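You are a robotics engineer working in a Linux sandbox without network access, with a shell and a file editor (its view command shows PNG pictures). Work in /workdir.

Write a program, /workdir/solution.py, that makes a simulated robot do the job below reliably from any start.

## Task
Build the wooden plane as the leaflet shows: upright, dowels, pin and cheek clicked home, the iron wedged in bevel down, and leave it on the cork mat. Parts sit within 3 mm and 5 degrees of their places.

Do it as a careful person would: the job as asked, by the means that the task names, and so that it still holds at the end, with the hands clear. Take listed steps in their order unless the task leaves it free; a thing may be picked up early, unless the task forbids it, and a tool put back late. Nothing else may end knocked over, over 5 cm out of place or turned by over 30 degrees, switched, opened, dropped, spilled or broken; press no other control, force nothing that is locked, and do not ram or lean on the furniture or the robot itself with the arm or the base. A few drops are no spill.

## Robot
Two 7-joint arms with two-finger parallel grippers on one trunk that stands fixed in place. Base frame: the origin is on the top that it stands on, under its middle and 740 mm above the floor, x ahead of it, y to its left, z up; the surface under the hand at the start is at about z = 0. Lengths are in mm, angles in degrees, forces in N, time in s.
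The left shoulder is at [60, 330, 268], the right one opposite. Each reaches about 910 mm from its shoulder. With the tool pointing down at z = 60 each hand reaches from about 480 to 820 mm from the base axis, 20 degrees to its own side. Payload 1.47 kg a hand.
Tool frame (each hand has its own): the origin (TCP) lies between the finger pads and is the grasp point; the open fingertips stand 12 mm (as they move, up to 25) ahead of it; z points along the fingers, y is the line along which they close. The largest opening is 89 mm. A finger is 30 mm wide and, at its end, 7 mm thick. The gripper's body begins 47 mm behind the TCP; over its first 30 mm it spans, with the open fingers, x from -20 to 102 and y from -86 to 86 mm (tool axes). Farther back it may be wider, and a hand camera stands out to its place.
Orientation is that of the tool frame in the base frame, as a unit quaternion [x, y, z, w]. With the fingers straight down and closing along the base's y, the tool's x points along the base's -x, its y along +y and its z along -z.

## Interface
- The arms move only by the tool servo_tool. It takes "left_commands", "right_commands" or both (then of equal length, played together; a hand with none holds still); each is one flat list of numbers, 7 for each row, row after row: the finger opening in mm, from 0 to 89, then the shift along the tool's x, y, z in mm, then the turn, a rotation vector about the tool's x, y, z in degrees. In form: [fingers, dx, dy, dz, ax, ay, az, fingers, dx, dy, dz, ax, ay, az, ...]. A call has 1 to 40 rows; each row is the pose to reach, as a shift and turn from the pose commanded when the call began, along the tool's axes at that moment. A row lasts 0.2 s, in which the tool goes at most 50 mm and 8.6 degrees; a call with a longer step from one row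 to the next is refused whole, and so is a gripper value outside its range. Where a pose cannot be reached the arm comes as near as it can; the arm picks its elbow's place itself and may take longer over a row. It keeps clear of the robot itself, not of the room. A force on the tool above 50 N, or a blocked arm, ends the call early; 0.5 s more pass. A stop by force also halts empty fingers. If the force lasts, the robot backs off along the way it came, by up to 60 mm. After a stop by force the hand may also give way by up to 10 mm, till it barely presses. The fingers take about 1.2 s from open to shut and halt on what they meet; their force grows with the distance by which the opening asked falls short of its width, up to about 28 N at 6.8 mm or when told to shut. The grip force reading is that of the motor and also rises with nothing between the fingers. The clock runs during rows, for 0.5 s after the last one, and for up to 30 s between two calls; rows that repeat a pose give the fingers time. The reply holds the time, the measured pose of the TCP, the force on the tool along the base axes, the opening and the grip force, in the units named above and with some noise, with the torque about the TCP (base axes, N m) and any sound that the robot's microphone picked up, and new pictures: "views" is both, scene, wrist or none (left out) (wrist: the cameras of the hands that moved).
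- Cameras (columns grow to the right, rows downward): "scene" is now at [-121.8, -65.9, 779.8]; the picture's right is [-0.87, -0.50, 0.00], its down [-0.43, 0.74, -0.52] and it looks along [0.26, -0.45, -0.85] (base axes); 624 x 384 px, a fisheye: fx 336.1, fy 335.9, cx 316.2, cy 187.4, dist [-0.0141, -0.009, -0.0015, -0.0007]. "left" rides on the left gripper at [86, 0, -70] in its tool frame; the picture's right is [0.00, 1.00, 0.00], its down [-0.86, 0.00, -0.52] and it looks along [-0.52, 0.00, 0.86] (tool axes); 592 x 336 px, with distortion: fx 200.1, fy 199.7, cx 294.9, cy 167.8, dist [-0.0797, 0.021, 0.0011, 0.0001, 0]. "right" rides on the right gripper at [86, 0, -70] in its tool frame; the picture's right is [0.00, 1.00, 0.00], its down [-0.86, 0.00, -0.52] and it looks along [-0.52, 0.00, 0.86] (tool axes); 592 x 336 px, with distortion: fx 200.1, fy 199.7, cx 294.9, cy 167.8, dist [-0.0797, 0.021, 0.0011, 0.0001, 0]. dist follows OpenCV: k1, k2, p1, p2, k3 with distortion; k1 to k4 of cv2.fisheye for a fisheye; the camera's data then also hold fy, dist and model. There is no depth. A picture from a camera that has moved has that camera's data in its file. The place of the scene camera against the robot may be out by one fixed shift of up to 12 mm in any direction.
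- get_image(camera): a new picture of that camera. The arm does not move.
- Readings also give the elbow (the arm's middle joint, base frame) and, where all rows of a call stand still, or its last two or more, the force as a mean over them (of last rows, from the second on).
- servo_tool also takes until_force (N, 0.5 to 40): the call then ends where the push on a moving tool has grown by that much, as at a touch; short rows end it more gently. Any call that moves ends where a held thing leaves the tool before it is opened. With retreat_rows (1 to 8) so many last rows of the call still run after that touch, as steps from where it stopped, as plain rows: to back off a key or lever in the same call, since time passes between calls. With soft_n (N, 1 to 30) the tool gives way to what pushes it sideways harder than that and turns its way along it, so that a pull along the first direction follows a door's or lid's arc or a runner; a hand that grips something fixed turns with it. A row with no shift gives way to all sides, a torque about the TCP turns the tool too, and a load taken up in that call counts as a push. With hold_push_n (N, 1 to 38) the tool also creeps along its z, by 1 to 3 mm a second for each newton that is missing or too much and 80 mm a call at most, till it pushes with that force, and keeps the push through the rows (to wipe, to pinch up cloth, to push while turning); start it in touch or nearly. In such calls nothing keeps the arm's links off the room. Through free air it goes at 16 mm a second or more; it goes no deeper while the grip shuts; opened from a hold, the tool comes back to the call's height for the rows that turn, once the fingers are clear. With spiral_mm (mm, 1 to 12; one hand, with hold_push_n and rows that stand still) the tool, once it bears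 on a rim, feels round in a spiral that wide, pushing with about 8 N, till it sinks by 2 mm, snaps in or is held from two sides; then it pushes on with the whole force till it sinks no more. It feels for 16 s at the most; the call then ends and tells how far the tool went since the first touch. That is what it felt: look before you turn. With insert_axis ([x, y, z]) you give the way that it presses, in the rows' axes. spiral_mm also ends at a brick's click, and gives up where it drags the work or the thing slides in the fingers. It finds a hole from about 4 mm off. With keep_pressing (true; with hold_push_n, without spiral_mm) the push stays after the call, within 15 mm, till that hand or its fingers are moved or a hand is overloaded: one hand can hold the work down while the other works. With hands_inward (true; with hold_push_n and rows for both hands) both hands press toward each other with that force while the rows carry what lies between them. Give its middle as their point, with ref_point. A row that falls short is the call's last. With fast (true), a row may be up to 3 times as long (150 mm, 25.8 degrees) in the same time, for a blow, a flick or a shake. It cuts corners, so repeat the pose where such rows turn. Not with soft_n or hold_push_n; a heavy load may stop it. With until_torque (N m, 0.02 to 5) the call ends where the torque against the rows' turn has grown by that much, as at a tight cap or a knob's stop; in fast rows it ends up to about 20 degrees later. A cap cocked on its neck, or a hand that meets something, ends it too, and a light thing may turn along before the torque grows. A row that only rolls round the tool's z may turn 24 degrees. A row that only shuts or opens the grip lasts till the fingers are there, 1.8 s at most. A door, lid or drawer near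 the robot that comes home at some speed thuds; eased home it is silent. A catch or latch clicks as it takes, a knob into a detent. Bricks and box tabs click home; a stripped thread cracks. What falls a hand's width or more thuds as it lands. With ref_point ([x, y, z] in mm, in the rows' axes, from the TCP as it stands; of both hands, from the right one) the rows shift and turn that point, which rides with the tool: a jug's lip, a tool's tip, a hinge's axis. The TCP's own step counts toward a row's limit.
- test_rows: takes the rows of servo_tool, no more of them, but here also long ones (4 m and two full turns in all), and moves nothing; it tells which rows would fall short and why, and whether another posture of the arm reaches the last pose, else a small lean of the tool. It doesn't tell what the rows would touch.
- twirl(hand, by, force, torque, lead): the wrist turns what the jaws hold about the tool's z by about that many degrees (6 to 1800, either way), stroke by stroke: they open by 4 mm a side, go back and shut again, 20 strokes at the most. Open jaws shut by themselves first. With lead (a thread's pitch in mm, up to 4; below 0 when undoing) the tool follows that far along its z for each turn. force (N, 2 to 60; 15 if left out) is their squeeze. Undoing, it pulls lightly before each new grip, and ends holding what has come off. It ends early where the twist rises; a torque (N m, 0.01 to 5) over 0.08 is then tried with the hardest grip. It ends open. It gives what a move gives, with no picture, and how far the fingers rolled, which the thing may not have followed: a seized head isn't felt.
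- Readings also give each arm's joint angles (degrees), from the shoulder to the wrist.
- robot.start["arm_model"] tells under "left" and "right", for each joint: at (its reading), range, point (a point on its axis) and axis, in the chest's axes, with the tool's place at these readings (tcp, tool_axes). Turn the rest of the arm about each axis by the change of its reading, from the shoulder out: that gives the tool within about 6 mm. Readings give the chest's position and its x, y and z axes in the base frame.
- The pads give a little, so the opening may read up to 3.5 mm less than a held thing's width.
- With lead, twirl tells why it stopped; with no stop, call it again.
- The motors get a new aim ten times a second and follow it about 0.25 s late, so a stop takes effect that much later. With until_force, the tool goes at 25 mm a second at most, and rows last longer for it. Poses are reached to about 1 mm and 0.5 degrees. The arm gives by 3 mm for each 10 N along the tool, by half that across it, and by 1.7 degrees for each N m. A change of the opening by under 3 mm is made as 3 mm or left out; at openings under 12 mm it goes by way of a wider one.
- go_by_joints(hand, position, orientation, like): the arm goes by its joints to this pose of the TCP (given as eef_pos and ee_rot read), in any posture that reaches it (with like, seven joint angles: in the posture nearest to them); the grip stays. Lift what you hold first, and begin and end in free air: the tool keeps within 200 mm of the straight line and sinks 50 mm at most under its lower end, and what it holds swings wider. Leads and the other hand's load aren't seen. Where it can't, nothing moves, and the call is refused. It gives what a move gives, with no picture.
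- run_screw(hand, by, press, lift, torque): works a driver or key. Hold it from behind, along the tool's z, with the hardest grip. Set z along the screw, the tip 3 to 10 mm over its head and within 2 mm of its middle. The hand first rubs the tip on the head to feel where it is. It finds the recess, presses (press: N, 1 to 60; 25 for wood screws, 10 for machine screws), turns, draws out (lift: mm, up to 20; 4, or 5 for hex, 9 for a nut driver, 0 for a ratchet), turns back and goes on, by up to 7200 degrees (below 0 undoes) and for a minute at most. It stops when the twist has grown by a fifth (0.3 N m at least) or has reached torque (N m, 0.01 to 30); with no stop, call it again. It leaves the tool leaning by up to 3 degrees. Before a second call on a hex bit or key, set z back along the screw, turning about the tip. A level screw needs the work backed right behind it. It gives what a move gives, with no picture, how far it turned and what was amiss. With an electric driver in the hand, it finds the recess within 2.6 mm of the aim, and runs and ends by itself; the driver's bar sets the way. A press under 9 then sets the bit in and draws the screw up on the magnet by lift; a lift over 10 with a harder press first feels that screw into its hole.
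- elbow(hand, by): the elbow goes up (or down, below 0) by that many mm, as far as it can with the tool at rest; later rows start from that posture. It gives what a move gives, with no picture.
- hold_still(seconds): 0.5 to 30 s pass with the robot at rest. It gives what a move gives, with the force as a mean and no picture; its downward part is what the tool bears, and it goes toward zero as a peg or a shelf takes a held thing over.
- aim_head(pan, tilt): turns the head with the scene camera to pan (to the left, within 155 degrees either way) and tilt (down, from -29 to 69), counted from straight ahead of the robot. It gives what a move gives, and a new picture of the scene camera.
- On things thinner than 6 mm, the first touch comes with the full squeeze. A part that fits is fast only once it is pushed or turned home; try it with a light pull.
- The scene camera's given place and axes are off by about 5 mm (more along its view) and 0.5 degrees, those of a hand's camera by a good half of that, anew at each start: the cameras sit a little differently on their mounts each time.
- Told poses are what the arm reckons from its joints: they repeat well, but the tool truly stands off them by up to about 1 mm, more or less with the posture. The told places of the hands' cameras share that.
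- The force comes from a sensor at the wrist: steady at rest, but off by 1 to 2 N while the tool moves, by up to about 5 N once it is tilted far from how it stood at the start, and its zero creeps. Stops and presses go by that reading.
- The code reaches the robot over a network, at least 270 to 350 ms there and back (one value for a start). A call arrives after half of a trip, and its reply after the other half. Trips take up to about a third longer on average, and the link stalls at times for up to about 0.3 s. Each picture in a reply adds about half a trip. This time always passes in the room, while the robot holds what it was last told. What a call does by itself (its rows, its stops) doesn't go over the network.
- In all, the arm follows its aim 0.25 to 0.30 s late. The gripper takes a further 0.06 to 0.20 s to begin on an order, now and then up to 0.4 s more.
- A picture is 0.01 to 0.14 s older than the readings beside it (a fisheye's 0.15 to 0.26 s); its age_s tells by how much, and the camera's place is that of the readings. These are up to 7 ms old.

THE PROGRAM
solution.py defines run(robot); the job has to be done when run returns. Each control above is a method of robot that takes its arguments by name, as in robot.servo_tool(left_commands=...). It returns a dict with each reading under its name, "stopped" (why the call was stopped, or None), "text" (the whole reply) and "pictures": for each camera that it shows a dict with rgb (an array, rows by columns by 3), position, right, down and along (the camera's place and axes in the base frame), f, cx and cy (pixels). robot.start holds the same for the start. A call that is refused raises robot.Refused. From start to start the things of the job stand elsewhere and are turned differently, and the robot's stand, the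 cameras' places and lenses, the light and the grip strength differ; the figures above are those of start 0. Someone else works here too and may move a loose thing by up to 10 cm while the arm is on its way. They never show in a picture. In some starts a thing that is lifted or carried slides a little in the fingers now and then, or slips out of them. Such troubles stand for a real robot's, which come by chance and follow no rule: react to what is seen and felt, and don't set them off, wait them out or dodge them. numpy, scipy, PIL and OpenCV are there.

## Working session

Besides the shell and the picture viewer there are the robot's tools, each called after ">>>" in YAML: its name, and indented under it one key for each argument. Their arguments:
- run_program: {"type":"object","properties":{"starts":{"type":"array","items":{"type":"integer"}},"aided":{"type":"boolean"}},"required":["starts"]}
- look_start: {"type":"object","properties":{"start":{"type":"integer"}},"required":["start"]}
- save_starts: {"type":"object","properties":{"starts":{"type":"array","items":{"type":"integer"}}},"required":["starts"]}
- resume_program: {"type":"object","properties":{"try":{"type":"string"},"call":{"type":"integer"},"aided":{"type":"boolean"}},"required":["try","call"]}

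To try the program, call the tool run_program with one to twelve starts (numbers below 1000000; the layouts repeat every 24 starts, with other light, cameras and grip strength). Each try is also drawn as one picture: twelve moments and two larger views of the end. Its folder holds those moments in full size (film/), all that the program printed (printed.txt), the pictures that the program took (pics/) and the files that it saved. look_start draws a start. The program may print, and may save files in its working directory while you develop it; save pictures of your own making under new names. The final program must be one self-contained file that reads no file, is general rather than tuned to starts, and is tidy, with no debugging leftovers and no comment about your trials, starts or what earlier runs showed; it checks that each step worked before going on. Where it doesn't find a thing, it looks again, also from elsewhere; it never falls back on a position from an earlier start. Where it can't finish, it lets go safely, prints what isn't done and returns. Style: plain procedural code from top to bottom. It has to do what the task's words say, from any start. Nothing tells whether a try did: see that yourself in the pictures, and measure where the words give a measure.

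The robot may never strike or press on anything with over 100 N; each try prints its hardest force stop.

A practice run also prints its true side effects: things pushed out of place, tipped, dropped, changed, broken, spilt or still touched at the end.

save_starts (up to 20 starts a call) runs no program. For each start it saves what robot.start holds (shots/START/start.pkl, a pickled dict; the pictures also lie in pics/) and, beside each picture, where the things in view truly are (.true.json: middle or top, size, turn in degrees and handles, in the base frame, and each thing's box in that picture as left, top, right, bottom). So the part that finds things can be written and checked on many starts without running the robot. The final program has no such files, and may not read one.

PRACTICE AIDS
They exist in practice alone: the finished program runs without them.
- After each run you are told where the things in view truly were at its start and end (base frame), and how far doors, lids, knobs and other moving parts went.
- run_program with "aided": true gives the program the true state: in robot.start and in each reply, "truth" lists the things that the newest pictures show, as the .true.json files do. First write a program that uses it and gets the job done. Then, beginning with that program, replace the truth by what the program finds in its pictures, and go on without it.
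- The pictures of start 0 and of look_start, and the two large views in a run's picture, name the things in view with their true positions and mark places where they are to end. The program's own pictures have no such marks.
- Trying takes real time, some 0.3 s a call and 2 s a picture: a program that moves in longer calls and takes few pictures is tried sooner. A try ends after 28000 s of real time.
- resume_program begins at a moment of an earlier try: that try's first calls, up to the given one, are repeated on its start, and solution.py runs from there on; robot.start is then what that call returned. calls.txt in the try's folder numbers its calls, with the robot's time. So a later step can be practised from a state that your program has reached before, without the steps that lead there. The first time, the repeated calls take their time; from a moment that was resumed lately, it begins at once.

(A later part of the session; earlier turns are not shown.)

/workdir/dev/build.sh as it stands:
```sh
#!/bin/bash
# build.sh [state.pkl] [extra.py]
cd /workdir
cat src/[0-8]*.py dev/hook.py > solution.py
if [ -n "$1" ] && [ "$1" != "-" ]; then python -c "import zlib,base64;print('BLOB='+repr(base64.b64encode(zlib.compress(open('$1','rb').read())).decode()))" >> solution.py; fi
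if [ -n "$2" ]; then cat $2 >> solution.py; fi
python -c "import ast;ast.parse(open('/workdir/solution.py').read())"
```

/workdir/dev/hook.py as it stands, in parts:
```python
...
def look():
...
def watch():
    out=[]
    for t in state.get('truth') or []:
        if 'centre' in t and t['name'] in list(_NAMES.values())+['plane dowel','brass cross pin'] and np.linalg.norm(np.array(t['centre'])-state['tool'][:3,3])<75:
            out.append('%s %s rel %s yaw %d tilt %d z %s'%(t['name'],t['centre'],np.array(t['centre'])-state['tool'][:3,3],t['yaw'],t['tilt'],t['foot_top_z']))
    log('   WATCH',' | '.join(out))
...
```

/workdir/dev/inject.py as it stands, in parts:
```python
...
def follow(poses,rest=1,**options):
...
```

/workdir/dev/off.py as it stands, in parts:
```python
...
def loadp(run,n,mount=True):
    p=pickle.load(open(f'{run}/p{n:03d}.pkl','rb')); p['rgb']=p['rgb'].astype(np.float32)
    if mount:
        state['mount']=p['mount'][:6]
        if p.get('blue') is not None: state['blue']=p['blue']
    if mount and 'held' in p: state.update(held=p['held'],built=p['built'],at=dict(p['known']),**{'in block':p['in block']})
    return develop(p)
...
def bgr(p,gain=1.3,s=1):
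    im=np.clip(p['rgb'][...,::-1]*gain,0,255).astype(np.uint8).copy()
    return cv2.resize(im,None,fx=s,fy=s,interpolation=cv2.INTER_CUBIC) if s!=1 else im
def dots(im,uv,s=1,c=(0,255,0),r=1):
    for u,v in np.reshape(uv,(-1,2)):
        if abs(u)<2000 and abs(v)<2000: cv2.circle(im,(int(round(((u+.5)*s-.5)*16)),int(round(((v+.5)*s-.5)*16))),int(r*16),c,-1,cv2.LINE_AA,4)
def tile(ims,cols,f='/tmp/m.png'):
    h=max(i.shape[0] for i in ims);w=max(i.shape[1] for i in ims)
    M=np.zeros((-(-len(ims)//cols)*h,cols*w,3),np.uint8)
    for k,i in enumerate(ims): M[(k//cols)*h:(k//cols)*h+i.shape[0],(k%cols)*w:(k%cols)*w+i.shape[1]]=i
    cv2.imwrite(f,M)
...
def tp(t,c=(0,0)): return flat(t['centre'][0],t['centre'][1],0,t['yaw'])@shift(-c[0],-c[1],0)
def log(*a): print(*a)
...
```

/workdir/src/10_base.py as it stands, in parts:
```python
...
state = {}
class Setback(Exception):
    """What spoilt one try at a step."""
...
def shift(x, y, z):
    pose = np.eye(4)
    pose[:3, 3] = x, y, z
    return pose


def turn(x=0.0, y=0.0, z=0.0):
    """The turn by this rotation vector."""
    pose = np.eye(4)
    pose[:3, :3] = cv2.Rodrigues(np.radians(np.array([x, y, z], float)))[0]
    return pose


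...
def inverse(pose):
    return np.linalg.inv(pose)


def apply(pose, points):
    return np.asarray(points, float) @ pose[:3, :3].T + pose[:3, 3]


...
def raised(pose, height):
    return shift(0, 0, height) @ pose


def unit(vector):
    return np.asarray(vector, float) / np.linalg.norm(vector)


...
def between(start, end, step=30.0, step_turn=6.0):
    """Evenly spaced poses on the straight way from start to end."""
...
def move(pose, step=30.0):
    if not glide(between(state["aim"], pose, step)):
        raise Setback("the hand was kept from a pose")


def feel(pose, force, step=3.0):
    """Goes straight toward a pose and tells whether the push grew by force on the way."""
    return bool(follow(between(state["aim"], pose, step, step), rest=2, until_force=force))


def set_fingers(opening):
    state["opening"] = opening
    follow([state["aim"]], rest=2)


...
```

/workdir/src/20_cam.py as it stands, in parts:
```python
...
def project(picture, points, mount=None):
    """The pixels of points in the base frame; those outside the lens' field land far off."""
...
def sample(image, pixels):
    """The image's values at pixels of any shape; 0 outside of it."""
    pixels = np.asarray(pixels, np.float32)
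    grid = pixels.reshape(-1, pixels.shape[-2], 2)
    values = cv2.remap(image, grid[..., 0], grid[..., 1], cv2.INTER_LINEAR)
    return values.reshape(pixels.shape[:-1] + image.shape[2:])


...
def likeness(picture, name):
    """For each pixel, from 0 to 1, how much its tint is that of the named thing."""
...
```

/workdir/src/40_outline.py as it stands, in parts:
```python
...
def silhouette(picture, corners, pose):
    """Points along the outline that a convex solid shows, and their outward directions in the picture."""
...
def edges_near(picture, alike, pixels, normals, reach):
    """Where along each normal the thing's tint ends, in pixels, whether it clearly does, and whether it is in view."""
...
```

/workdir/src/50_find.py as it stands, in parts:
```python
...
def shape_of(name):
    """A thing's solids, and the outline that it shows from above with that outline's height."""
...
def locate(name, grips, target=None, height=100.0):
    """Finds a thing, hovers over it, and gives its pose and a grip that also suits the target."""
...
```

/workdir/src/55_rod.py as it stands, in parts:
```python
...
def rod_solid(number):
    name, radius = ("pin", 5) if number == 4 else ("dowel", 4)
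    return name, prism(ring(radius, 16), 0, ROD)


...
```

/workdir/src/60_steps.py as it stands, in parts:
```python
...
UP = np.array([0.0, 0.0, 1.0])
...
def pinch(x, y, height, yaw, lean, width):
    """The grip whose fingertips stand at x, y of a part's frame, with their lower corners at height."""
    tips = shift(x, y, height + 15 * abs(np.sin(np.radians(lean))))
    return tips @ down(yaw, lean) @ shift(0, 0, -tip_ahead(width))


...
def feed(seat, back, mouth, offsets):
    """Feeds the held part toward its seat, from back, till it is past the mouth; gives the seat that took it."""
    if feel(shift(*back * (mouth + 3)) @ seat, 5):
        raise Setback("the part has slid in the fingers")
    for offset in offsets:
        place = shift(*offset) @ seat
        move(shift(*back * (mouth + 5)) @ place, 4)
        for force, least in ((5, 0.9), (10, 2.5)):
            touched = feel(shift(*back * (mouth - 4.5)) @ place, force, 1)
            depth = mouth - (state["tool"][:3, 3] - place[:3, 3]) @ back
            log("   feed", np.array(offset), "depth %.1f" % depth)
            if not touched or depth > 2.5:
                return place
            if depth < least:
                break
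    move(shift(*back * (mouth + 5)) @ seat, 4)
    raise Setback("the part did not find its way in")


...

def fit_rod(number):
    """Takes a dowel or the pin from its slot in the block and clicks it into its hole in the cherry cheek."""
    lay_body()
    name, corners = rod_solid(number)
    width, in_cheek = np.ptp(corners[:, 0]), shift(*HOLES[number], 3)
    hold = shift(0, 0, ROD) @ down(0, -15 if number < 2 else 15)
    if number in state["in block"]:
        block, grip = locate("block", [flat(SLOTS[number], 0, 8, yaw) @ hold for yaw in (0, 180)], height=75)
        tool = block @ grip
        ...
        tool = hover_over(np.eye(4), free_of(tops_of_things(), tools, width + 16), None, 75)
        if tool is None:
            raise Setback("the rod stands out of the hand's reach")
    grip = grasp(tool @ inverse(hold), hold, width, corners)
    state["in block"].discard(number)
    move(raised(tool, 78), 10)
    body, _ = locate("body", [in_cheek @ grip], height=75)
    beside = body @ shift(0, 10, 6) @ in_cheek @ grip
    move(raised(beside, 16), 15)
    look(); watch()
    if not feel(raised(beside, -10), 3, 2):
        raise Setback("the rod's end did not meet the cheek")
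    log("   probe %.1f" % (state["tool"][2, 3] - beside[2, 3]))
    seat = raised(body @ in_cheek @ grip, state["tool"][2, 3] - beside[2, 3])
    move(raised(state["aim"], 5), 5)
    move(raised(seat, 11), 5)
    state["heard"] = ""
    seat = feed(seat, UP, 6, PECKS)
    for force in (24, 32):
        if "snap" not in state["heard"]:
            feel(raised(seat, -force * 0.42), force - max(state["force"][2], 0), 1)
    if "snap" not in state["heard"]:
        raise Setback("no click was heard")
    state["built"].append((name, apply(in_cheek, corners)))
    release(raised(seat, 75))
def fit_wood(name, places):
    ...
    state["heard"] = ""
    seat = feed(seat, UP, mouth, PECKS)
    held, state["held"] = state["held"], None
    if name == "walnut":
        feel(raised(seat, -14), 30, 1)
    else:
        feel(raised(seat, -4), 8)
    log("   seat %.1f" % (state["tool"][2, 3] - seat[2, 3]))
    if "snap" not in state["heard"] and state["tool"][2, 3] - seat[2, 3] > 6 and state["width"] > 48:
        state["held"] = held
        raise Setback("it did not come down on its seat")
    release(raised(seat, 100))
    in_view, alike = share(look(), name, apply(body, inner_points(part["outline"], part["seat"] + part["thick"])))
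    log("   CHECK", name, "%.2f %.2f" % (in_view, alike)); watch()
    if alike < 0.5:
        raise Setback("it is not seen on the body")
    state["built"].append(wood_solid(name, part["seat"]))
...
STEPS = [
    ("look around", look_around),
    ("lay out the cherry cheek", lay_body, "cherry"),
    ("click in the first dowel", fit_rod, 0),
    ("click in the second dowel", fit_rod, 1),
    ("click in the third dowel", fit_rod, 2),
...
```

```bash
cd /workdir && grep -E "mount|found|probe|WATCH|hole misses|SETBACK|==== STEP" runs/043_start26/log.txt | cut -c1-220 | head -48; grep "feed \[" runs/043_start26/log.txt | sed -n '36,48p'
```

```text
==== STEP 0 look around
   mount 5 0.16698403445521384 [ 2.05  1.41  1.42  0.18 -0.   -0.04]
==== STEP 1 lay out the cherry cheek
   found cherry [ 184.44 -327.52    4.  ] -93.20 ERR [0.4  0.03] 0.8
   found cherry [ 235.11 -330.07    4.  ] -89.90 ERR [ 0.11 -0.03] 0.1
==== STEP 2 click in the first dowel
   hole misses None
   found block [279.77 -89.23   0.  ] -97.09 ERR [0.77 3.77] -0.1
   hole misses [ 0.05 -0.12  0.2  -0.15 -0.13 -0.18 -0.31 -0.18 -0.32  0.12]
   found body [ 235.09 -330.2     4.  ] -90.04 ERR [ 0.09 -0.21] -0.0
   WATCH plane dowel [276.0, -402.0, 56.0] rel [  0.5   4.1 -27.7] yaw 89 tilt 0 z [29.0, 84.0]
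   probe -0.2
==== SETBACK the part did not find its way in
   hole misses [ 0.06  0.11  0.12  0.16 -0.04  0.07 -0.3   0.05 -0.25  0.42]
   found body [ 235.88 -330.61    4.  ] -89.81 ERR [-0.12 -0.52] 0.2
   hole misses [-0.08 -1.55  0.01 -1.54 -0.15 -1.58 -0.24 -1.57 -0.36 -1.46]
   found body [ 235.44 -330.66    4.  ] -89.76 ERR [-0.56 -0.55] 0.2
   WATCH plane dowel [277.0, -410.0, 59.0] rel [  0.3  -2.7 -25.2] yaw 153 tilt 0 z [31.0, 86.0]
   probe -2.2
==== SETBACK the part did not find its way in
   hole misses [ 0.05  0.41 -0.01  0.4  -0.06  0.31 -0.27  0.36 -0.29  0.46]
   found body [ 235.84 -330.37    4.  ] -89.64 ERR [-0.16 -0.2 ] 0.4
   hole misses [-0.02 -3.23  0.1  -2.93 -0.04 -3.09 -0.13 -3.03 -0.33 -2.86]
   found body [ 236.18 -330.61    4.  ] -89.58 ERR [ 0.18 -0.42] 0.4
   WATCH plane dowel [277.0, -408.0, 59.0] rel [  0.1  -2.8 -24.7] yaw 159 tilt 1 z [31.0, 86.0]
   probe -1.9
==== STEP 3 click in the second dowel
   hole misses [-0.1 -0.1]
   found block [280.37 -86.06   0.  ] -97.41 ERR [ 0.37 -0.06] 0.6
   hole misses [-0.04 -0.34 -0.16 -0.45 -0.15 -0.57 -0.25 -0.2 ]
   found body [ 236.25 -332.51    4.  ] -88.76 ERR [0.25 0.06] 0.2
   WATCH plane dowel [262.0, -386.0, 55.0] rel [  0.3   0.4 -26.6] yaw -90 tilt 0 z [28.0, 83.0] | plane dowel [267.0, -408.0, 35.0] rel [  5.3 -21.6 -46.6] yaw 160 tilt 0 z [7.0, 62.0]
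   probe 0.1
==== STEP 4 click in the third dowel
   hole misses [-0.16  0.41]
   found block [280.99 -86.56   0.  ] -97.48 ERR [ 0.99 -0.56] 0.5
   hole misses [-0.3   0.22 -0.1   0.24 -0.53  0.17]
   found body [ 238.9  -333.47    4.  ] -87.89 ERR [ 0.88 -0.51] 0.1
   WATCH plane dowel [263.0, -306.0, 57.0] rel [  0.2   0.9 -27.1] yaw -89 tilt 0 z [29.0, 84.0]
   probe 0.2
==== STEP 5 click in the fourth dowel
   hole misses [-0.19  0.44]
   found block [280.9  -86.77   0.  ] -97.46 ERR [ 0.9  -0.77] 0.5
   hole misses [-0.41 -0.24 -0.51 -0.43]
   found body [ 239.61 -332.63    4.  ] -88.04 ERR [ 0.59 -0.74] -0.0
   WATCH plane dowel [270.0, -260.0, 56.0] rel [  0.   -0.3 -26.4] yaw -89 tilt 0 z [29.0, 84.0] | plane dowel [254.0, -306.0, 35.0] rel [-16.  -46.3 -47.4] yaw -88 tilt 0 z [7.0, 62.0]
   probe -0.1
==== STEP 6 click in the pin
   feed [-0.  -2.7  0. ] depth 0.0
   feed [ 1.35 -2.34  0.  ] depth 0.0
   feed [ 2.34 -1.35  0.  ] depth -0.2
   feed [0. 0. 0.] depth 0.2
   feed [1.4 0.  0. ] depth 0.1
   feed [0.7  1.21 0.  ] depth 0.3
   feed [-0.7   1.21  0.  ] depth 4.6
   feed [0. 0. 0.] depth 0.8
   feed [1.4 0.  0. ] depth -0.2
   feed [0.7  1.21 0.  ] depth 1.6
   feed [0.7  1.21 0.  ] depth 4.2
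   feed [0. 0. 0.] depth 4.3
   feed [0. 0. 0.] depth 4.8
```

```bash
cd /workdir && grep -B4 "found block" runs/043_start26/log.txt | head -8 | cut -c1-200; for d in runs/043_* runs/032_*; do grep -m1 "found block" $d/log.txt | sed 's/.*ERR//' | tr '\n' ' '; done; echo; cat > /tmp/t5.py <<'EOF'
exec(open('/workdir/dev/off.py').read())
p=loadp('runs/043_start26',13)
t=[t for t in p['truth'] if t['name']=='dowel block'][0]; T=tp(t)
im=bgr(p,s=2)
pts,_=silhouette(p,shape_of('block')[0][0][1],T); dots(im,project(p,apply(T,pts)),2)
al=cv2.resize((likeness(p,'block')*255).astype(np.uint8),None,fx=2,fy=2); 
tile([im,cv2.cvtColor(al,cv2.COLOR_GRAY2BGR)],1)
EOF
python /tmp/t5.py
```

```text
44 travel<hover_over<search  t109 [274.3, -159.6, 137.8] F [0.0, -0.1, -0.1] w 88.7 q 13 -25 31 153 3 60 135  
   look 13 search<locate
   spot block [279.77 -89.23   0.  ] -97.09 share 0.81
   hole misses None
   found block [279.77 -89.23   0.  ] -97.09 ERR [0.77 3.77] -0.1
--
300 travel<hover_over<search  t688 [274.1, -122.9, 136.8] F [0.1, -0.1, 0.3] w 88.7 q 71 -43 -38 167 -24 39 -27  
   look 66 search<locate
 [-0.53 -0.51] 0.0  [ 0.96 -0.27] -0.2  [0.77 3.77] -0.1  [ 0.9  -0.46] 0.2  [-1.52  0.21] 0.4  [-0.91  0.5 ] -0.4  [-1.33  0.41] 0.1  [-0.19  1.15] 0.1  [ 1.48 -0.05] 0.1  [ 0.3  -0.63] 0.1  [ 0.13 -0.41] -0.1  [-0.2  0.7] -0.3  [-0.77  0.4 ] 0.3  [-1.33  1.32] 0.3  [-0.61 -0.06] -0.6  [ 1.24 -0.24] -0.5  [0.01 1.21] -0.1  [ 0.   -0.09] -0.3  [-0.91  0.39] 1.0  [0.75 0.23] -0.1  [ 0.56 -0.22] -0.4  [-0.59 -0.24] -0.0  [-0.31 -0.55] 0.4  [ 0.75 -0.85] 0.3 
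```

View /tmp/m.png

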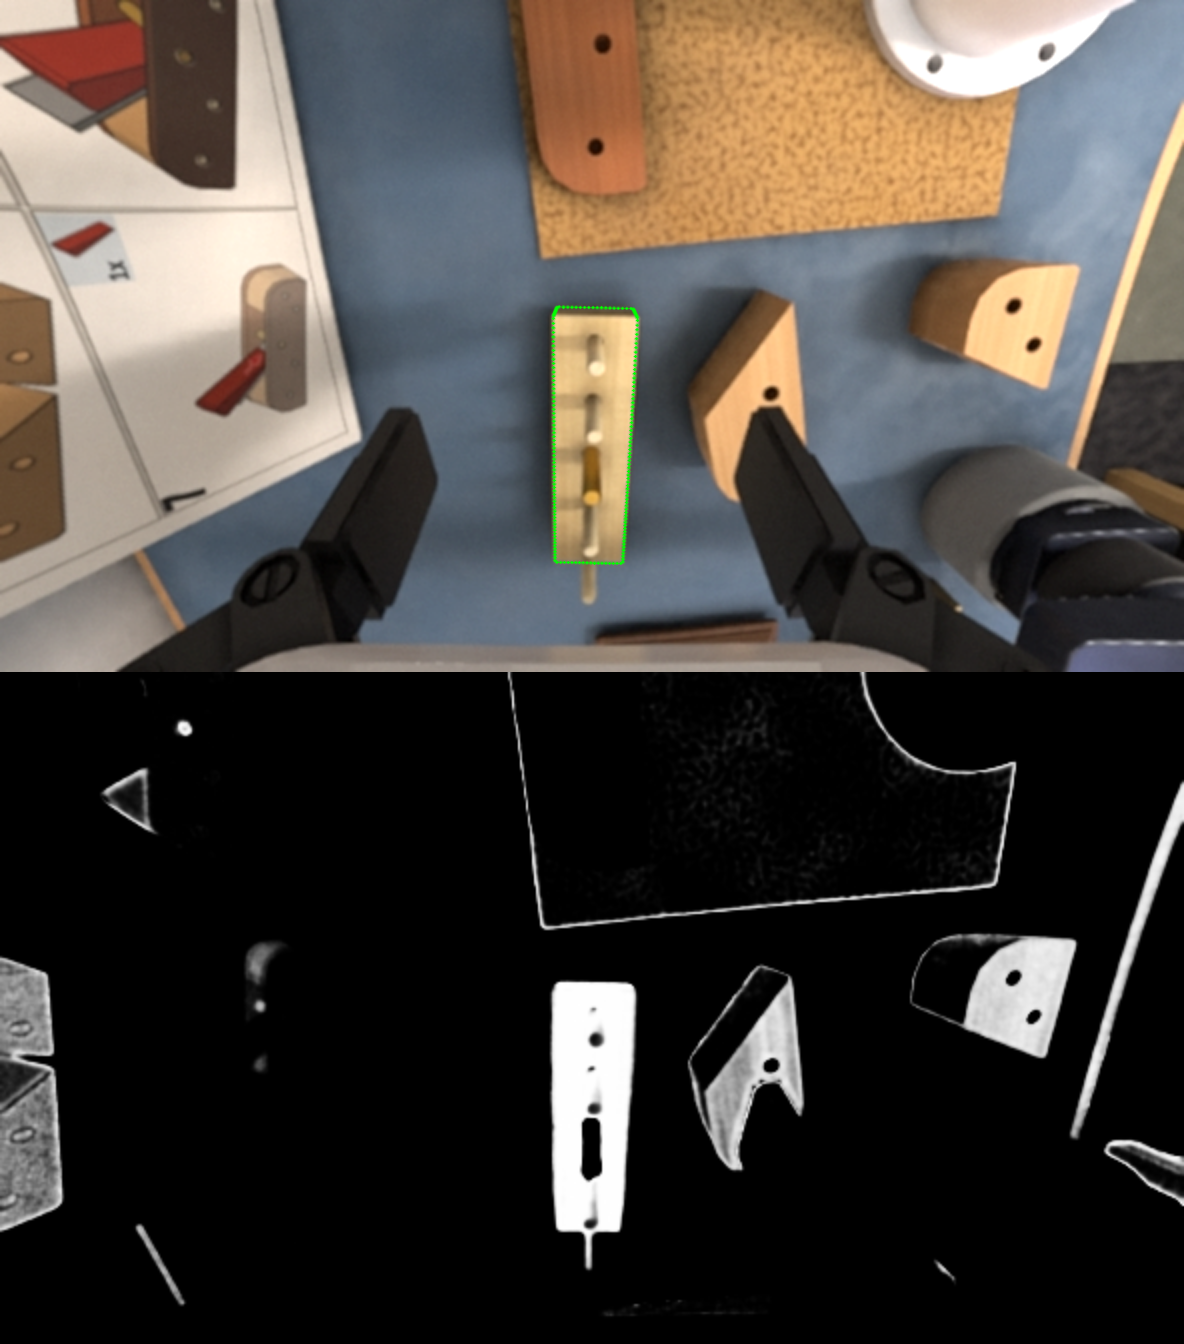

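```bash
cd /workdir && cat > /tmp/t5.py <<'EOF'
exec(open('/workdir/dev/off.py').read())
ims=[]
for run in ('runs/043_start26','runs/043_start34','runs/043_start31'):
    ns=[int(l.split()[1]) for l in open(run+'/log.txt') if 'look' in l and ' fit_rod<run' in l]
    for n in (ns[0],ns[-4],ns[-3],ns[-2],ns[-1]):
        p=loadp(run,n); c=project(p,apply(p['tool'],[0,0,45])).astype(int)
        im=bgr(p)[c[1]-45:c[1]+35,c[0]-35:c[0]+35]; ims.append(cv2.resize(im,None,fx=3.4,fy=3.4,interpolation=cv2.INTER_CUBIC))
tile(ims,5)
EOF
python /tmp/t5.py
```

```text
(no output)
```

View /tmp/m.png

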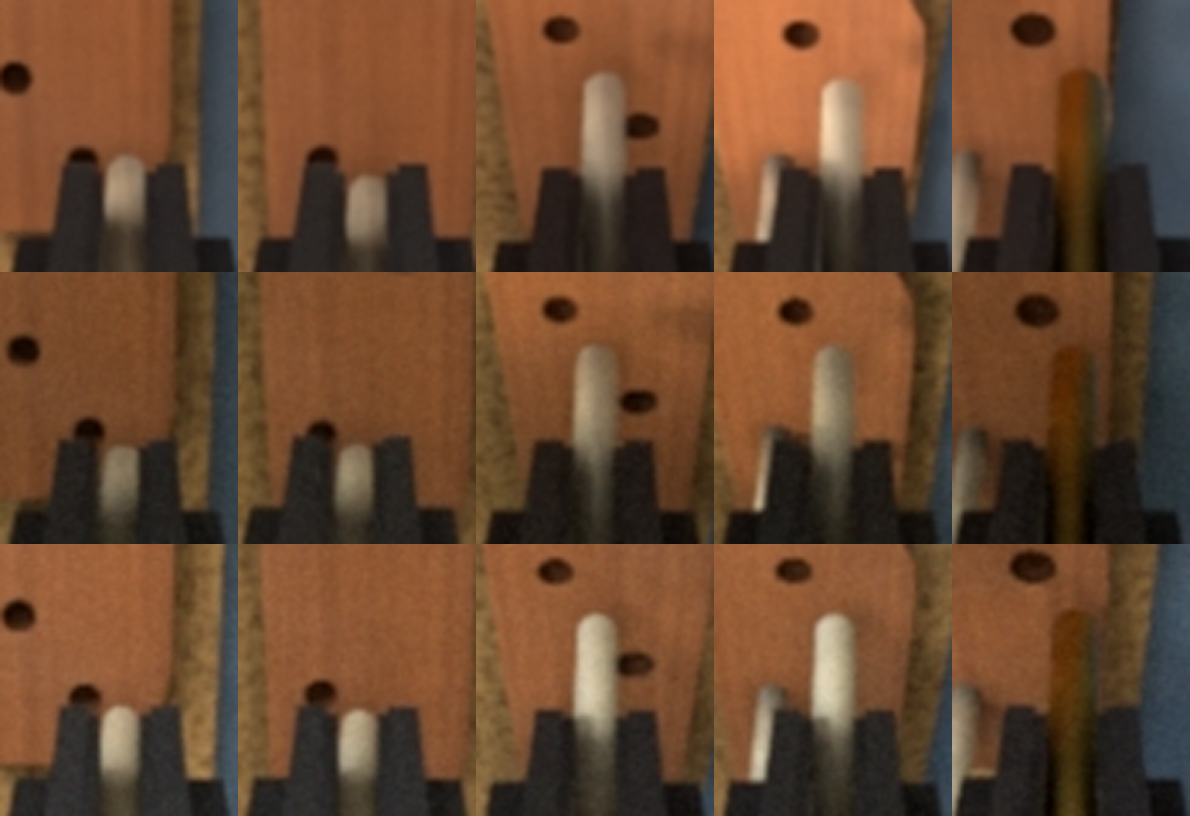

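```bash
cd /workdir && cat > /tmp/t6.py <<'EOF'
exec(open('/workdir/dev/off.py').read())
import re
def end_offset(picture, end, radius):
    toward = unit((picture["told"][:3, 3] - end) * [1, 1, 0])
    rim, beyond = project(picture, [end + radius * toward, end + (radius + 1) * toward])
    scale = np.linalg.norm(beyond - rim)
    offset, good, _ = edges_near({**picture, "clear": np.ones_like(picture["clear"])}, 1 - likeness(picture, "cherry"), rim[None], ((beyond - rim) / scale)[None], 12)
    return toward * offset[0] / scale, good[0], toward
E=[]
for run in sorted(glob.glob('runs/043_*')):
    L=open(run+'/log.txt').read().split('\n'); out=[]
    for i,l in enumerate(L):
        if 'look' in l and ' fit_rod<run' in l:
            p=loadp(run,int(l.split()[1])); number=p['step']-2
            pr=[float(x.split()[1]) for x in L[i:i+6] if x.startswith('   probe')]
            if not pr: continue
            fd=[]
            for x in L[i:]:
                if x.startswith('   feed'): fd.append(x)
                if x.startswith('====') : break
            rod=p['tool']@inverse(p['held']['grip']); end=rod[:3,3]-[0,0,pr[0]]
            o,good,tw=end_offset(p,end,rod_solid(number)[1][:,0].max())
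            T=[t for t in p['truth'] if t['name'] in('plane dowel','brass cross pin')]
            t=min(T,key=lambda t:np.linalg.norm(end+[0,0,27]-t['centre']))
            e=(np.array(t['centre'])-end)@tw
            E.append((number,o@tw,e,len(fd)))
            out.append('%d: %.1f%s/%.1f%s'%(number,o@tw,'' if good else '?',e,' t%d'%t['tilt'] if t['tilt'] else '')+('' if len(fd)==1 else ' P'+re.sub(r' +',' ',fd[-1][8:].split(']')[0])))
    print(run[-7:],' | '.join(out))
E=np.array(E)
for k in range(5): m=E[:,0]==k; d=E[m,1]-E[m,2]; print(k,d.mean().round(2),d.std().round(2))
EOF
python /tmp/t6.py
```

```text
start24 0: -0.4/0.4 | 1: -0.9/0.4 | 2: -1.0/1.5 | 3: -0.6/0.8 | 4: -1.8/0.3
start25 0: -0.8/0.7 | 1: -0.8/0.9 | 2: -0.4/1.6 | 3: -1.1/1.8 | 4: -1.0/1.2
start26 0: 3.6/4.2 P[ 2.34 -1.35 0.  | 0: -4.8/-3.2 P[ 2.34 -1.35 0.  | 0: -2.9/-2.1 t1 P[-0.7 1.21 0.  | 1: -1.3/0.3 P[0.7 1.21 0.  | 2: -2.2/0.9 | 3: -3.3/-0.4 | 4: -2.6/0.1 P[-1.4 0. 0. 
start27 0: -0.6/1.6 | 1: -0.4/1.8 | 2: -1.0/1.8 | 3: -0.6/1.4 | 4: -2.2/1.6 P[1.4 0. 0. 
start28 0: -1.4/-0.9 | 1: -1.0/-0.8 | 2: -0.7/0.3 | 3: -1.8/0.5 | 4: -1.0/0.1
start29 0: -1.5/-0.7 | 1: -1.4/-0.3 | 2: -1.6/0.2 | 3: -1.5/-0.3 | 4: 1.2/-0.3
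start30 0: -1.9/-1.7 P[0. 0. 0. | 1: -1.5/-1.5 | 2: -1.9/-0.3 | 3: -3.5/-1.1 P[0.7 1.21 0.  | 4: -2.0/-0.8
start31 0: 0.5/1.0 P[ 0.7 -1.21 0.  | 1: -0.9/-1.2 | 2: -1.6/-0.8 | 3: -1.6/-0.8 | 4: -1.1/-0.9
start32 0: -0.9/-0.1 | 1: -0.3/0.3 t180 P[-0.7 -1.21 0.  | 2: -0.6/1.2 | 3: -1.0/0.4 | 4: -2.6/-0.3
start33 0: -2.3/-0.9 P[0.7 1.21 0.  | 1: -1.4/0.6 | 2: -1.2/1.5 | 3: -1.5/1.7 P[0. 0. 0. | 4: -2.1/0.5
start34 0: -1.2/0.6 | 1: -0.7/1.8 | 2: -1.3/2.4 P[ 0.7 -1.21 0.  | 3: -0.6/2.0 P[ 0.7 -1.21 0.  | 4: -1.8/0.3
start35 0: -0.4/-0.3 | 1: -0.6/-0.2 | 2: -1.6/-0.3 | 3: -2.0/-0.9 | 4: -1.7/-0.0
0 -0.98 0.62
1 -1.08 0.88
2 -2.07 0.85
3 -2.01 0.77
4 -1.69 1.31
```

```bash
cd /workdir && awk '/==== STEP 11/{f=1} f' runs/043_start31/log.txt | cut -c1-210 | head -62
```

```text
==== STEP 11 roll the body upright
   costs [0.]
289 travel<hover_over<search  t558 [254.8, -325.3, 158.0] F [-0.1, -0.3, 0.0] w 88.9 q 56 -54 -27 166 -39 86 143  
   look 44 search<locate
   spot body [ 229.96 -331.91    4.  ] -90.24 share 0.68
   hole misses None
   found body [ 229.96 -331.91    4.  ] -90.24 ERR [-0.04  0.98] -0.2
292 set_fingers<roll_over  t562 [254.8, -325.3, 158.0] F [0.2, -0.4, 0.1] w 0.0 q 56 -54 -27 166 -39 86 143  
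293 move<roll_over  t564 [299.6, -325.6, 108.0] F [-0.4, -0.3, 0.0] w 0.0 q 59 -37 -40 163 -48 69 145  
294 feel<roll_over {'until_force': 6} t567 [299.2, -325.4, 72.9] F [0.0, -0.5, 0.1] w 0.0 q 59 -28 -44 165 -51 59 147  
295 roll_over {'until_force': 10} t572 [232.9, -324.5, 97.2] F [1.6, -2.7, 6.4] w 0.0 q 56 -52 -31 175 -45 76 149  
296 move<roll_over  t574 [231.6, -325.0, 155.6] F [0.1, -0.5, -0.3] w 0.0 q 58 -60 -25 169 -37 90 145  
297 set_fingers<roll_over  t577 [231.7, -325.0, 155.5] F [0.0, -0.5, -0.2] w 88.5 q 58 -60 -25 169 -37 90 145  
   look 45 roll_over<run
   spot upright [ 242.62 -339.44    4.  ] 93.11 share 0.16
==== SETBACK the body did not roll onto its sole
   look 46 run<<module>
   ALL cherry plane cheek [244.0, -331.0, 9.0] yaw -86 tilt 0 z [4.0, 13.0] | heel block [242.0, -294.0, 33.0] yaw -86 tilt 0 z [13.0, 53.0] | toe block [248.0, -393.0, 33.0] yaw -86 tilt 0 z [13.0, 53.0] | pla
== dump set11_0 after call 299
300 release<clear_hand  t580 [231.7, -325.0, 155.5] F [0.1, -0.1, -0.4] w 88.5 q 58 -60 -25 169 -37 90 145  
301 set_fingers<release<clear_hand  t581 [231.7, -325.0, 155.5] F [-0.1, -0.3, -0.4] w 88.5 q 58 -60 -25 169 -37 90 145  
302 move<release<clear_hand  t582 [231.5, -324.9, 159.7] F [0.0, -0.2, -0.6] w 88.5 q 58 -60 -24 168 -37 91 145  
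303 move<release<clear_hand  t584 [231.9, -324.7, 165.8] F [0.0, -0.3, -0.1] w 88.5 q 58 -60 -24 167 -36 92 144  
   costs [0.]
305 travel<hover_over<search  t585 [256.7, -325.6, 157.8] F [-0.3, -0.2, -0.2] w 88.5 q 58 -54 -29 165 -40 87 144  
   look 47 search<locate
   spot body [ 217.9  -332.41    4.  ] -86.54 share 0.81
   hole misses None
   found body [ 217.9  -332.41    4.  ] -86.54 ERR [-0.14  0.16] -0.5
   costs [0.]
309 travel<hover_over<search  t588 [243.7, -324.1, 158.2] F [0.2, 0.0, -0.3] w 88.5 q 58 -59 -26 168 -39 89 142  
   look 48 search<locate
   spot body [ 217.8  -332.33    4.  ] -86.57 share 0.81
   hole misses None
   found body [ 217.8  -332.33    4.  ] -86.57 ERR [-0.25  0.22] -0.6
312 set_fingers<roll_over  t593 [243.8, -324.0, 158.1] F [0.1, -0.2, -0.6] w 0.0 q 58 -58 -26 168 -39 89 142  
313 move<roll_over  t594 [286.4, -321.0, 108.2] F [-0.2, 0.0, -0.1] w 0.0 q 60 -41 -38 166 -49 71 144  
314 feel<roll_over {'until_force': 6} t598 [286.5, -321.0, 73.3] F [-0.2, -0.1, -0.5] w 0.0 q 60 -33 -43 168 -53 61 147  
315 roll_over {'until_force': 10} t603 [219.2, -324.6, 95.1] F [-0.3, -0.1, -0.2] w 0.0 q 56 -58 -30 178 -44 80 147  
316 move<roll_over  t604 [219.1, -325.0, 155.0] F [-0.5, 0.0, -0.4] w 0.0 q 59 -65 -23 171 -36 93 144  
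317 set_fingers<roll_over  t607 [219.0, -325.0, 155.5] F [-0.2, 0.1, -0.3] w 88.9 q 59 -65 -23 171 -36 93 144  
   look 49 roll_over<run
   spot upright [ 173.83 -334.65    4.  ] -85.48 share 0.63
== dump 11 after call 318
==== STEP 12 set the body square on the mat
   costs [122.44  78.28  41.69  15.42]
319 test right hand would fall short: row 1 (row 1: the arm would meet the robot's body; short by 62.0 mm and 4.0 degrees; no clear posture reaches the last pose from here; it does with the tool turned by [-2.0
320 test right hand would fall short: row 1 (row 1: the arm would meet the robot's body; short by 79.0 mm and 6.0 degrees; no clear posture reaches the last pose from here)
321 travel<survey<search  t615 [104.0, -84.0, 241.5] F [-0.2, 0.1, 0.2] w 88.9 q 129 -71 -33 157 -37 82 37  
   look 50 survey<search
323 travel<survey<search  t619 [237.5, -153.8, 241.5] F [-0.6, 0.2, -0.1] w 88.9 q 105 -79 -38 155 -44 91 45  
   look 51 survey<search
325 travel<survey<search  t623 [270.6, -330.2, 240.2] F [-0.4, 0.1, -0.3] w 88.9 q 73 -96 -33 158 -46 108 56  
   look 52 survey<search
327 travel<survey<search  t627 [236.5, -506.9, 239.2] F [0.1, -0.1, -0.3] w 88.9 q 43 -100 -39 152 -56 117 63  
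   look 53 survey<search
329 travel<survey<search  t631 [81.5, -579.3, 240.0] F [-0.4, 0.0, -0.3] w 88.9 q 3 -100 -39 152 -56 117 64  
   look 54 survey<search
   costs [152.29 104.87  50.36  32.22]
331 test right hand would fall short: row 1 (row 1: the arm would meet the robot's body; short by 261.0 mm and 18.0 degrees; no clear posture reaches the last pose from here)
332 test right hand would fall short: row 1 (row 1: the arm would meet the robot's body; short by 249.0 mm and 18.0 degrees; no clear posture reaches the last pose from here)
333 travel<survey<search  t635 [16.5, -575.6, 239.6] F [-0.1, 0.1, 0.0] w 88.9 q -11 -100 -39 152 -56 117 63  
```

```bash
cd /workdir && awk '/==== STEP 8/{f=1} f' runs/043_start34/log.txt | grep -v "survey<\|test right" | cut -c1-230 | head -60
```

```text
==== STEP 8 fit the toe block
   costs [78.57 53.23 65.66   inf 26.28 42.67   inf 64.45]
224 travel<hover_over<search  t450 [32.3, -117.3, 144.1] F [-0.3, 0.5, 0.2] w 88.8 q 135 -79 -40 175 -46 75 -138  
226 take_posture<travel<hover_over  t452 [32.6, -117.3, 144.2] F [-0.4, 0.6, 0.4] w 88.8 q 127 -74 -33 176 -38 69 -145  
227 take_posture<travel<hover_over  t453 [33.5, -116.6, 144.2] F [0.0, 0.5, 0.3] w 88.8 q 127 -74 -33 176 -38 69 -145  
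231 travel<hover_over<search  t457 [33.1, -108.7, 143.8] F [-0.2, 0.4, -0.4] w 88.8 q 140 -48 -42 160 -28 72 -148  
   look 33 search<locate
   found toe [ -1.26 -60.11   0.  ] -86.19 ERR [ 0.77 -0.74] -0.2
   costs [0.]
235 travel<hover_over<search  t467 [246.0, -314.9, 180.4] F [0.1, 0.6, 0.1] w 88.8 q 13 -68 -6 171 -8 74 44  
236 travel<hover_over<search  t470 [257.1, -377.4, 156.0] F [0.2, 0.2, -0.5] w 88.8 q -8 -58 5 172 -5 65 86  
   look 34 search<locate
   spot body [ 231.76 -318.84    4.  ] -90.28 share 0.69
   hole misses None
   found body [ 231.76 -318.84    4.  ] -90.28 ERR [ 0.76 -0.97] -0.3
   costs [69.35 49.96 78.89   inf 35.62 42.85   inf 47.08]
241 travel<hover_over<search  t482 [100.1, -106.4, 146.0] F [0.0, 0.7, 0.0] w 88.8 q 101 -52 -21 169 -22 61 -114  
242 travel<hover_over<search  t485 [29.5, -124.1, 143.4] F [0.1, 0.5, 0.4] w 88.8 q 118 -73 -24 178 -28 65 -153  
244 take_posture<travel<hover_over  t487 [29.1, -124.1, 143.8] F [-0.3, 0.6, 0.7] w 88.8 q 127 -77 -33 177 -38 71 -145  
245 take_posture<travel<hover_over  t488 [29.2, -124.1, 143.9] F [0.0, 0.7, 0.5] w 88.8 q 127 -77 -33 177 -38 71 -146  
249 travel<hover_over<search  t492 [28.8, -116.3, 144.3] F [0.3, 0.2, -0.1] w 88.8 q 141 -51 -42 161 -29 74 -148  
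   look 35 search<locate
   found toe [ -1.33 -59.91   0.  ] -86.02 ERR [ 0.88 -0.45] -0.0
252 move<grasp<fit_wood  t494 [28.5, -116.7, 99.9] F [0.3, 0.4, -0.3] w 68.0 q 142 -45 -49 165 -34 64 -148  
253 feel<grasp<fit_wood {'until_force': 8} t499 [28.8, -115.9, 43.9] F [0.2, 0.3, -0.3] w 68.0 q 146 -32 -59 168 -38 47 -149  
254 set_fingers<grasp<fit_wood  t501 [28.7, -115.8, 44.0] F [0.1, 0.1, 0.4] w 52.0 q 146 -32 -59 168 -38 47 -149  
255 move<fit_wood  t504 [28.6, -115.9, 124.2] F [0.1, 0.0, -0.9] w 52.0 q 141 -48 -45 163 -31 69 -148  
256 travel<fit_wood  t513 [284.7, -308.3, 182.7] F [0.0, 0.5, 0.0] w 52.0 q 18 -61 -7 170 -14 64 49  
257 travel<fit_wood  t516 [258.6, -375.5, 124.6] F [0.0, 0.3, -0.9] w 52.0 q -4 -55 1 176 -10 58 92  
   look 36 fit_wood<run
   WATCH toe block [259.0, -378.0, 98.0] rel [  0.4  -2.5 -26.6] yaw -90 tilt 5 z [75.0, 121.0]
260 feel<feed<fit_wood {'until_force': 5} t519 [258.7, -375.5, 110.4] F [0.0, 0.1, 1.0] w 52.0 q -4 -53 1 178 -10 54 92  
261 move<feed<fit_wood  t520 [258.4, -375.5, 111.0] F [-0.3, 0.2, -1.2] w 52.0 q -4 -53 1 178 -10 55 92  
262 feel<feed<fit_wood {'until_force': 5} t522 [259.0, -375.4, 110.3] F [0.1, 0.0, 0.2] w 52.0 q -4 -53 1 178 -10 54 92 TOUCH 
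   feed [0. 0. 0.] depth -4.3
263 move<feed<fit_wood  t524 [259.7, -374.9, 111.1] F [-0.1, 0.2, -0.8] w 52.0 q -4 -53 1 177 -10 54 92  
264 move<feed<fit_wood  t525 [259.7, -376.8, 110.5] F [0.1, 0.0, -0.8] w 52.0 q -4 -52 1 177 -11 54 92  
265 feel<feed<fit_wood {'until_force': 5} t527 [259.7, -377.4, 109.8] F [-0.5, 0.1, 0.1] w 52.0 q -4 -52 1 177 -11 54 93 TOUCH 
   feed [1.4 0.  0. ] depth -3.8
266 move<feed<fit_wood  t528 [258.7, -375.9, 110.8] F [0.1, 0.3, -1.0] w 52.0 q -4 -52 1 177 -10 55 92  
267 feel<feed<fit_wood {'until_force': 5} t530 [259.4, -375.8, 110.4] F [-0.2, 0.2, 0.2] w 52.0 q -4 -52 1 177 -10 54 92 TOUCH 
   feed [0.7  1.21 0.  ] depth -4.4
268 move<feed<fit_wood  t531 [257.5, -375.5, 111.0] F [0.3, 0.1, -1.0] w 52.0 q -4 -53 1 177 -10 55 92  
269 feel<feed<fit_wood {'until_force': 5} t533 [258.0, -374.8, 110.1] F [-0.5, 0.0, 0.5] w 52.0 q -4 -53 2 177 -10 55 93 TOUCH 
   feed [-0.7   1.21  0.  ] depth -4.1
270 move<feed<fit_wood  t534 [256.1, -376.2, 110.9] F [0.0, -0.2, -0.9] w 52.0 q -4 -53 1 178 -10 55 92  
271 feel<feed<fit_wood {'until_force': 5} t536 [257.4, -376.3, 110.2] F [0.2, 0.1, 0.3] w 52.0 q -4 -53 2 178 -10 55 92 TOUCH 
   feed [-1.4  0.   0. ] depth -4.2
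272 move<feed<fit_wood  t538 [257.5, -377.3, 111.0] F [0.1, 0.2, -1.1] w 52.0 q -5 -53 1 177 -10 55 92  
273 feel<feed<fit_wood {'until_force': 5} t541 [257.1, -377.3, 101.6] F [0.0, -0.4, -1.0] w 52.0 q -5 -51 2 179 -11 52 93  
   feed [-0.7  -1.21  0.  ] depth 4.4
274 feel<fit_wood {'until_force': 8} t543 [257.9, -377.0, 92.1] F [-0.2, 0.2, -2.5] w 52.0 q -5 -49 2 179 -11 49 93 TOUCH 
   seat 35.1
==== SETBACK it did not come down on its seat
   look 37 run<<module>
   ALL cherry plane cheek [257.0, -317.0, 9.0] yaw -90 tilt 1 z [4.0, 15.0] | heel block [257.0, -280.0, 34.0] yaw -90 tilt 1 z [13.0, 54.0] | toe block [258.0, -380.0, 66.0] yaw -90 tilt 4 z [43.0, 88.0] | plane dowel [247.0, -29
== dump set08_0 after call 275
276 move<clear_hand  t546 [257.1, -377.4, 117.4] F [-0.3, -0.3, -2.9] w 52.0 q -5 -54 1 177 -10 57 91  
277 travel<clear_hand  t555 [102.7, -99.2, 186.2] F [-0.2, 0.4, -3.1] w 52.0 q 118 -52 -39 156 -22 75 -113  
278 travel<clear_hand  t558 [30.0, -114.7, 130.7] F [2.3, 0.9, -0.8] w 52.0 q 140 -49 -43 162 -30 70 -148  
```

```bash
cd /workdir && python - <<'EOF'
p='src/60_steps.py'; s=open(p).read()
s=s.replace('''    if feel(shift(*back * (mouth + 3)) @ seat, 5):
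        raise Setback("the part has slid in the fingers")
''','''    if feel(shift(*back * (mouth + 5)) @ seat, 5):
        raise Setback("the part has slid in the fingers")
''')
s=s.replace('''            if not touched or depth > 2.5:
                return place
''','''            if not touched or depth > 2.5:
                return place
            if depth < -2.5:
                raise Setback("the part has slid in the fingers")
''')
s=s.replace('''state["tool"][2, 3] - seat[2, 3] > 6 and state["width"] > 48:''','''state["tool"][2, 3] - seat[2, 3] > mouth - 3 and state["width"] > 48:''')
s=s.replace('''    move(raised(beside, 16), 15)
    look(); watch()
''','''    move(raised(beside, 16), 15)
''')
s=s.replace('''    seat = raised(body @ in_cheek @ grip, state["tool"][2, 3] - beside[2, 3])
    move(raised(state["aim"], 5), 5)
    move(raised(seat, 11), 5)
''','''    length = state["tool"][2, 3] - beside[2, 3]
    move(raised(state["aim"], 5), 5)
    miss = end_miss(look(), name, raised(state["tool"] @ inverse(grip), -length)[:3, 3], width / 2)
    log("   end miss", miss); watch()
    seat = shift(*(length * UP - miss)) @ body @ in_cheek @ grip
    move(raised(seat, 11), 5)
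''')
s=s.replace('''def fit_rod(number):''','''def end_miss(picture, name, end, radius):
    """How far the held rod's lower end is seen off this point along the fingers' width, as a level shift."""
    toward = unit((picture["told"][:3, 3] - end) * [1, 1, 0])
    misses = np.arange(-9, 9, 0.2)
    alike = sample(likeness(picture, name), project(picture, end + (radius - 1 + misses[:, None]) * toward))
    miss = misses[np.cumsum(alike - 0.5).argmax()]
    return toward * (miss if abs(miss) < 8 else 0)


def fit_rod(number):''')
open(p,'w').write(s)
EOF
cat > /tmp/ed.py <<'EOF'
s=open('/tmp/t6.py').read()
s=s.replace("o,good,tw=end_offset(p,end,rod_solid(number)[1][:,0].max())","o,good,tw=end_offset(p,end,rod_solid(number)[1][:,0].max()); o=end_miss(p,rod_solid(number)[0],end,rod_solid(number)[1][:,0].max())")
exec(s)
EOF
python /tmp/ed.py
```

```text
start24 0: -0.2/0.4 | 1: -0.8/0.4 | 2: -1.4/1.5 | 3: -0.6/0.8 | 4: -1.8/0.3
start25 0: -0.4/0.7 | 1: -0.6/0.9 | 2: -2.0/1.6 | 3: -2.0/1.8 | 4: -1.0/1.2
start26 0: 3.6/4.2 P[ 2.34 -1.35 0.  | 0: -4.6/-3.2 P[ 2.34 -1.35 0.  | 0: -2.6/-2.1 t1 P[-0.7 1.21 0.  | 1: -1.4/0.3 P[0.7 1.21 0.  | 2: -2.8/0.9 | 3: -3.8/-0.4 | 4: -2.6/0.1 P[-1.4 0. 0. 
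start27 0: -0.2/1.6 | 1: -0.0/1.8 | 2: -3.0/1.8 | 3: -1.8/1.4 | 4: -2.2/1.6 P[1.4 0. 0. 
start28 0: -1.2/-0.9 | 1: -1.0/-0.8 | 2: -1.8/0.3 | 3: -2.4/0.5 | 4: -2.0/0.1
start29 0: -1.6/-0.7 | 1: -1.4/-0.3 | 2: 0.0/0.2 | 3: -3.0/-0.3 | 4: -2.2/-0.3
start30 0: -2.0/-1.7 P[0. 0. 0. | 1: -1.2/-1.5 | 2: -2.6/-0.3 | 3: -4.6/-1.1 P[0.7 1.21 0.  | 4: -2.8/-0.8
start31 0: 1.0/1.0 P[ 0.7 -1.21 0.  | 1: -0.4/-1.2 | 2: -1.2/-0.8 | 3: -1.2/-0.8 | 4: -0.8/-0.9
start32 0: -0.4/-0.1 | 1: -0.0/0.3 t180 P[-0.7 -1.21 0.  | 2: -1.4/1.2 | 3: -1.0/0.4 | 4: -3.0/-0.3
start33 0: -2.2/-0.9 P[0.7 1.21 0.  | 1: -1.2/0.6 | 2: -1.6/1.5 | 3: -1.4/1.7 P[0. 0. 0. | 4: -2.0/0.5
start34 0: -1.2/0.6 | 1: -0.8/1.8 | 2: -3.6/2.4 P[ 0.7 -1.21 0.  | 3: -1.4/2.0 P[ 0.7 -1.21 0.  | 4: -2.0/0.3
start35 0: -0.2/-0.3 | 1: -0.4/-0.2 | 2: -2.4/-0.3 | 3: -2.4/-0.9 | 4: -2.0/-0.0
0 -0.78 0.6
1 -0.92 0.97
2 -2.81 1.56
3 -2.55 1.04
4 -2.18 0.86
```

```bash
cd /workdir && cat > /tmp/t7.py <<'EOF'
exec(open('/workdir/dev/off.py').read())
import re
def v_edges(picture,name,end,radius,kind):
    toward = unit((picture["told"][:3, 3] - end) * [1, 1, 0])
    misses = np.arange(-9, 9, 0.2)
    px=project(picture, end + (radius + misses[:, None]) * toward)
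    if kind=='tintgrad':
        t=sample(picture['tint'],px); v=t@[-1,1] if name=='pin' else -t[:,0]
        d=v[:-10]-v[10:]; return misses[5+d.argmax()]
    if kind=='loggrad':
        t=np.log(sample(picture['rgb'],px)+4); v=t@([0,1,-1] if name=='pin' else [-1,0,1])
        d=v[:-10]-v[10:]; return misses[5+d.argmax()]
    if kind=='tintdir':
        t=sample(picture['tint'],px); v=t@(np.median(t[:15],0)-np.median(t[-15:],0))
        d=v[:-10]-v[10:]; return misses[5+d.argmax()]
    if kind=='tintmid':
        t=sample(picture['tint'],px); a,b=np.median(t[:20],0),np.median(t[-20:],0); v=(t-(a+b)/2)@(a-b)
        return misses[np.cumsum(v).argmax()]
R={}
for run in sorted(glob.glob('runs/043_*')):
    L=open(run+'/log.txt').read().split('\n'); out=[]
    for i,l in enumerate(L):
        if 'look' in l and ' fit_rod<run' in l:
            p=loadp(run,int(l.split()[1])); number=p['step']-2
            pr=[float(x.split()[1]) for x in L[i:i+6] if x.startswith('   probe')]
            if not pr: continue
            rod=p['tool']@inverse(p['held']['grip']); end=rod[:3,3]-[0,0,pr[0]]
            tw=unit((p["told"][:3, 3] - end) * [1, 1, 0])
            T=[t for t in p['truth'] if t['name'] in('plane dowel','brass cross pin')]
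            t=min(T,key=lambda t:np.linalg.norm(end+[0,0,27]-t['centre']))
            e=(np.array(t['centre'])-end)@tw
            name,c=rod_solid(number)
            for kind in ('tintgrad','loggrad','tintdir','tintmid'):
                R.setdefault(kind,[]).append((int(run[-2:]),number,v_edges(p,name,end,c[:,0].max(),kind),e))
for kind,E in R.items():
    E=np.array(E); d=E[:,2]-E[:,3]; dm=d.copy()
    for k in range(5): dm[E[:,1]==k]-=np.median(d[E[:,1]==k])
    for r in set(E[:,0]): dm[E[:,0]==r]-=np.median(dm[E[:,0]==r])
    print(kind,' '.join('%d: med %.1f sd %.2f res %.2f max %.1f |'%(k,np.median(E[E[:,1]==k,2]),E[(E[:,1]==k)&(E[:,0]!=26),2].std(),dm[E[:,1]==k].std(),np.abs(dm[E[:,1]==k]).max()) for k in range(5)))
EOF
python /tmp/t7.py
```

```text
tintgrad 0: med -0.8 sd 0.81 res 0.42 max 1.2 | 1: med -0.6 sd 0.38 res 0.29 max 0.6 | 2: med -1.0 sd 0.54 res 0.39 max 1.1 | 3: med -1.4 sd 0.75 res 0.58 max 1.1 | 4: med -2.8 sd 0.68 res 0.66 max 1.3 |
loggrad 0: med -0.7 sd 0.82 res 0.48 max 1.3 | 1: med -0.5 sd 0.30 res 0.30 max 1.0 | 2: med -0.9 sd 0.42 res 0.30 max 0.8 | 3: med -1.4 sd 0.89 res 0.57 max 1.1 | 4: med -2.5 sd 0.79 res 0.85 max 1.8 |
tintdir 0: med -0.9 sd 0.82 res 0.45 max 1.0 | 1: med -0.5 sd 0.37 res 0.30 max 0.9 | 2: med -0.9 sd 0.42 res 0.42 max 1.3 | 3: med -1.4 sd 0.78 res 0.54 max 1.1 | 4: med -2.8 sd 0.63 res 0.52 max 1.1 |
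tintmid 0: med -0.9 sd 0.82 res 0.43 max 1.3 | 1: med -0.7 sd 0.39 res 0.20 max 0.6 | 2: med -1.2 sd 0.40 res 0.27 max 0.6 | 3: med -1.4 sd 0.79 res 0.52 max 1.0 | 4: med -2.8 sd 0.52 res 0.46 max 1.0 |
```

```bash
cd /workdir && python - <<'EOF'
p='src/60_steps.py'; s=open(p).read()
a=s.index('def end_miss('); b=s.index('def fit_rod(number)')
s=s[:a]+'''def end_miss(picture, end):
    """How far the held rod's chamfered end is seen off this point along the fingers' width, as a level shift."""
    toward, misses = unit((picture["told"][:3, 3] - end) * [1, 1, 0]), np.arange(-9, 9, 0.2)
    tints = sample(picture["tint"], project(picture, end + (2.7 + misses[:, None]) * toward))
    rod, beyond = np.median(tints[:20], 0), np.median(tints[-20:], 0)
    miss = misses[np.cumsum((tints - (rod + beyond) / 2) @ (rod - beyond)).argmax()]
    return toward * miss * (np.linalg.norm(rod - beyond) > 0.15)


'''+s[b:]
s=s.replace('''end_miss(look(), name, raised(state["tool"] @ inverse(grip), -length)[:3, 3], width / 2)''','''end_miss(look(), raised(state["tool"] @ inverse(grip), -length)[:3, 3])''')
open(p,'w').write(s)
EOF
grep -n "dump 10" runs/043_start31/log.txt
cat > /tmp/x.py <<'EOF'
def body_truth():
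    look()
    for t in state['truth']:
        if t['name']=='cherry plane cheek': log('>> cherry',t['centre'],t['yaw'],t['tilt'],t['foot_top_z'],'F',state['force'])
def roll_over():
    def pushing(angle, gap=0.0):
        _, y, z = apply(turn(x=angle), [0, 52 + gap, 49])
        return pinch(3, y + 8, z - 8, 180, -25, 0)
    body, _ = locate("body", [raised(pushing(0, -34), 5)], height=80)
    set_fingers(0)
    move(raised(body @ pushing(0, 9), 35))
    feel(body @ pushing(0, 9), 6)
    body_truth()
    for a in (0,10,20,30,40,52):
        follow(between(state['aim'],body @ pushing(a),3), until_force=10); log('>> angle',a); body_truth()
    move(raised(state["aim"], 60)); body_truth()
STEPS[11]=('roll',roll_over); LAST=11
EOF
dev/build.sh runs/043_start31/state_10.pkl /tmp/x.py
```

```text
366:== dump 10 after call 287
```

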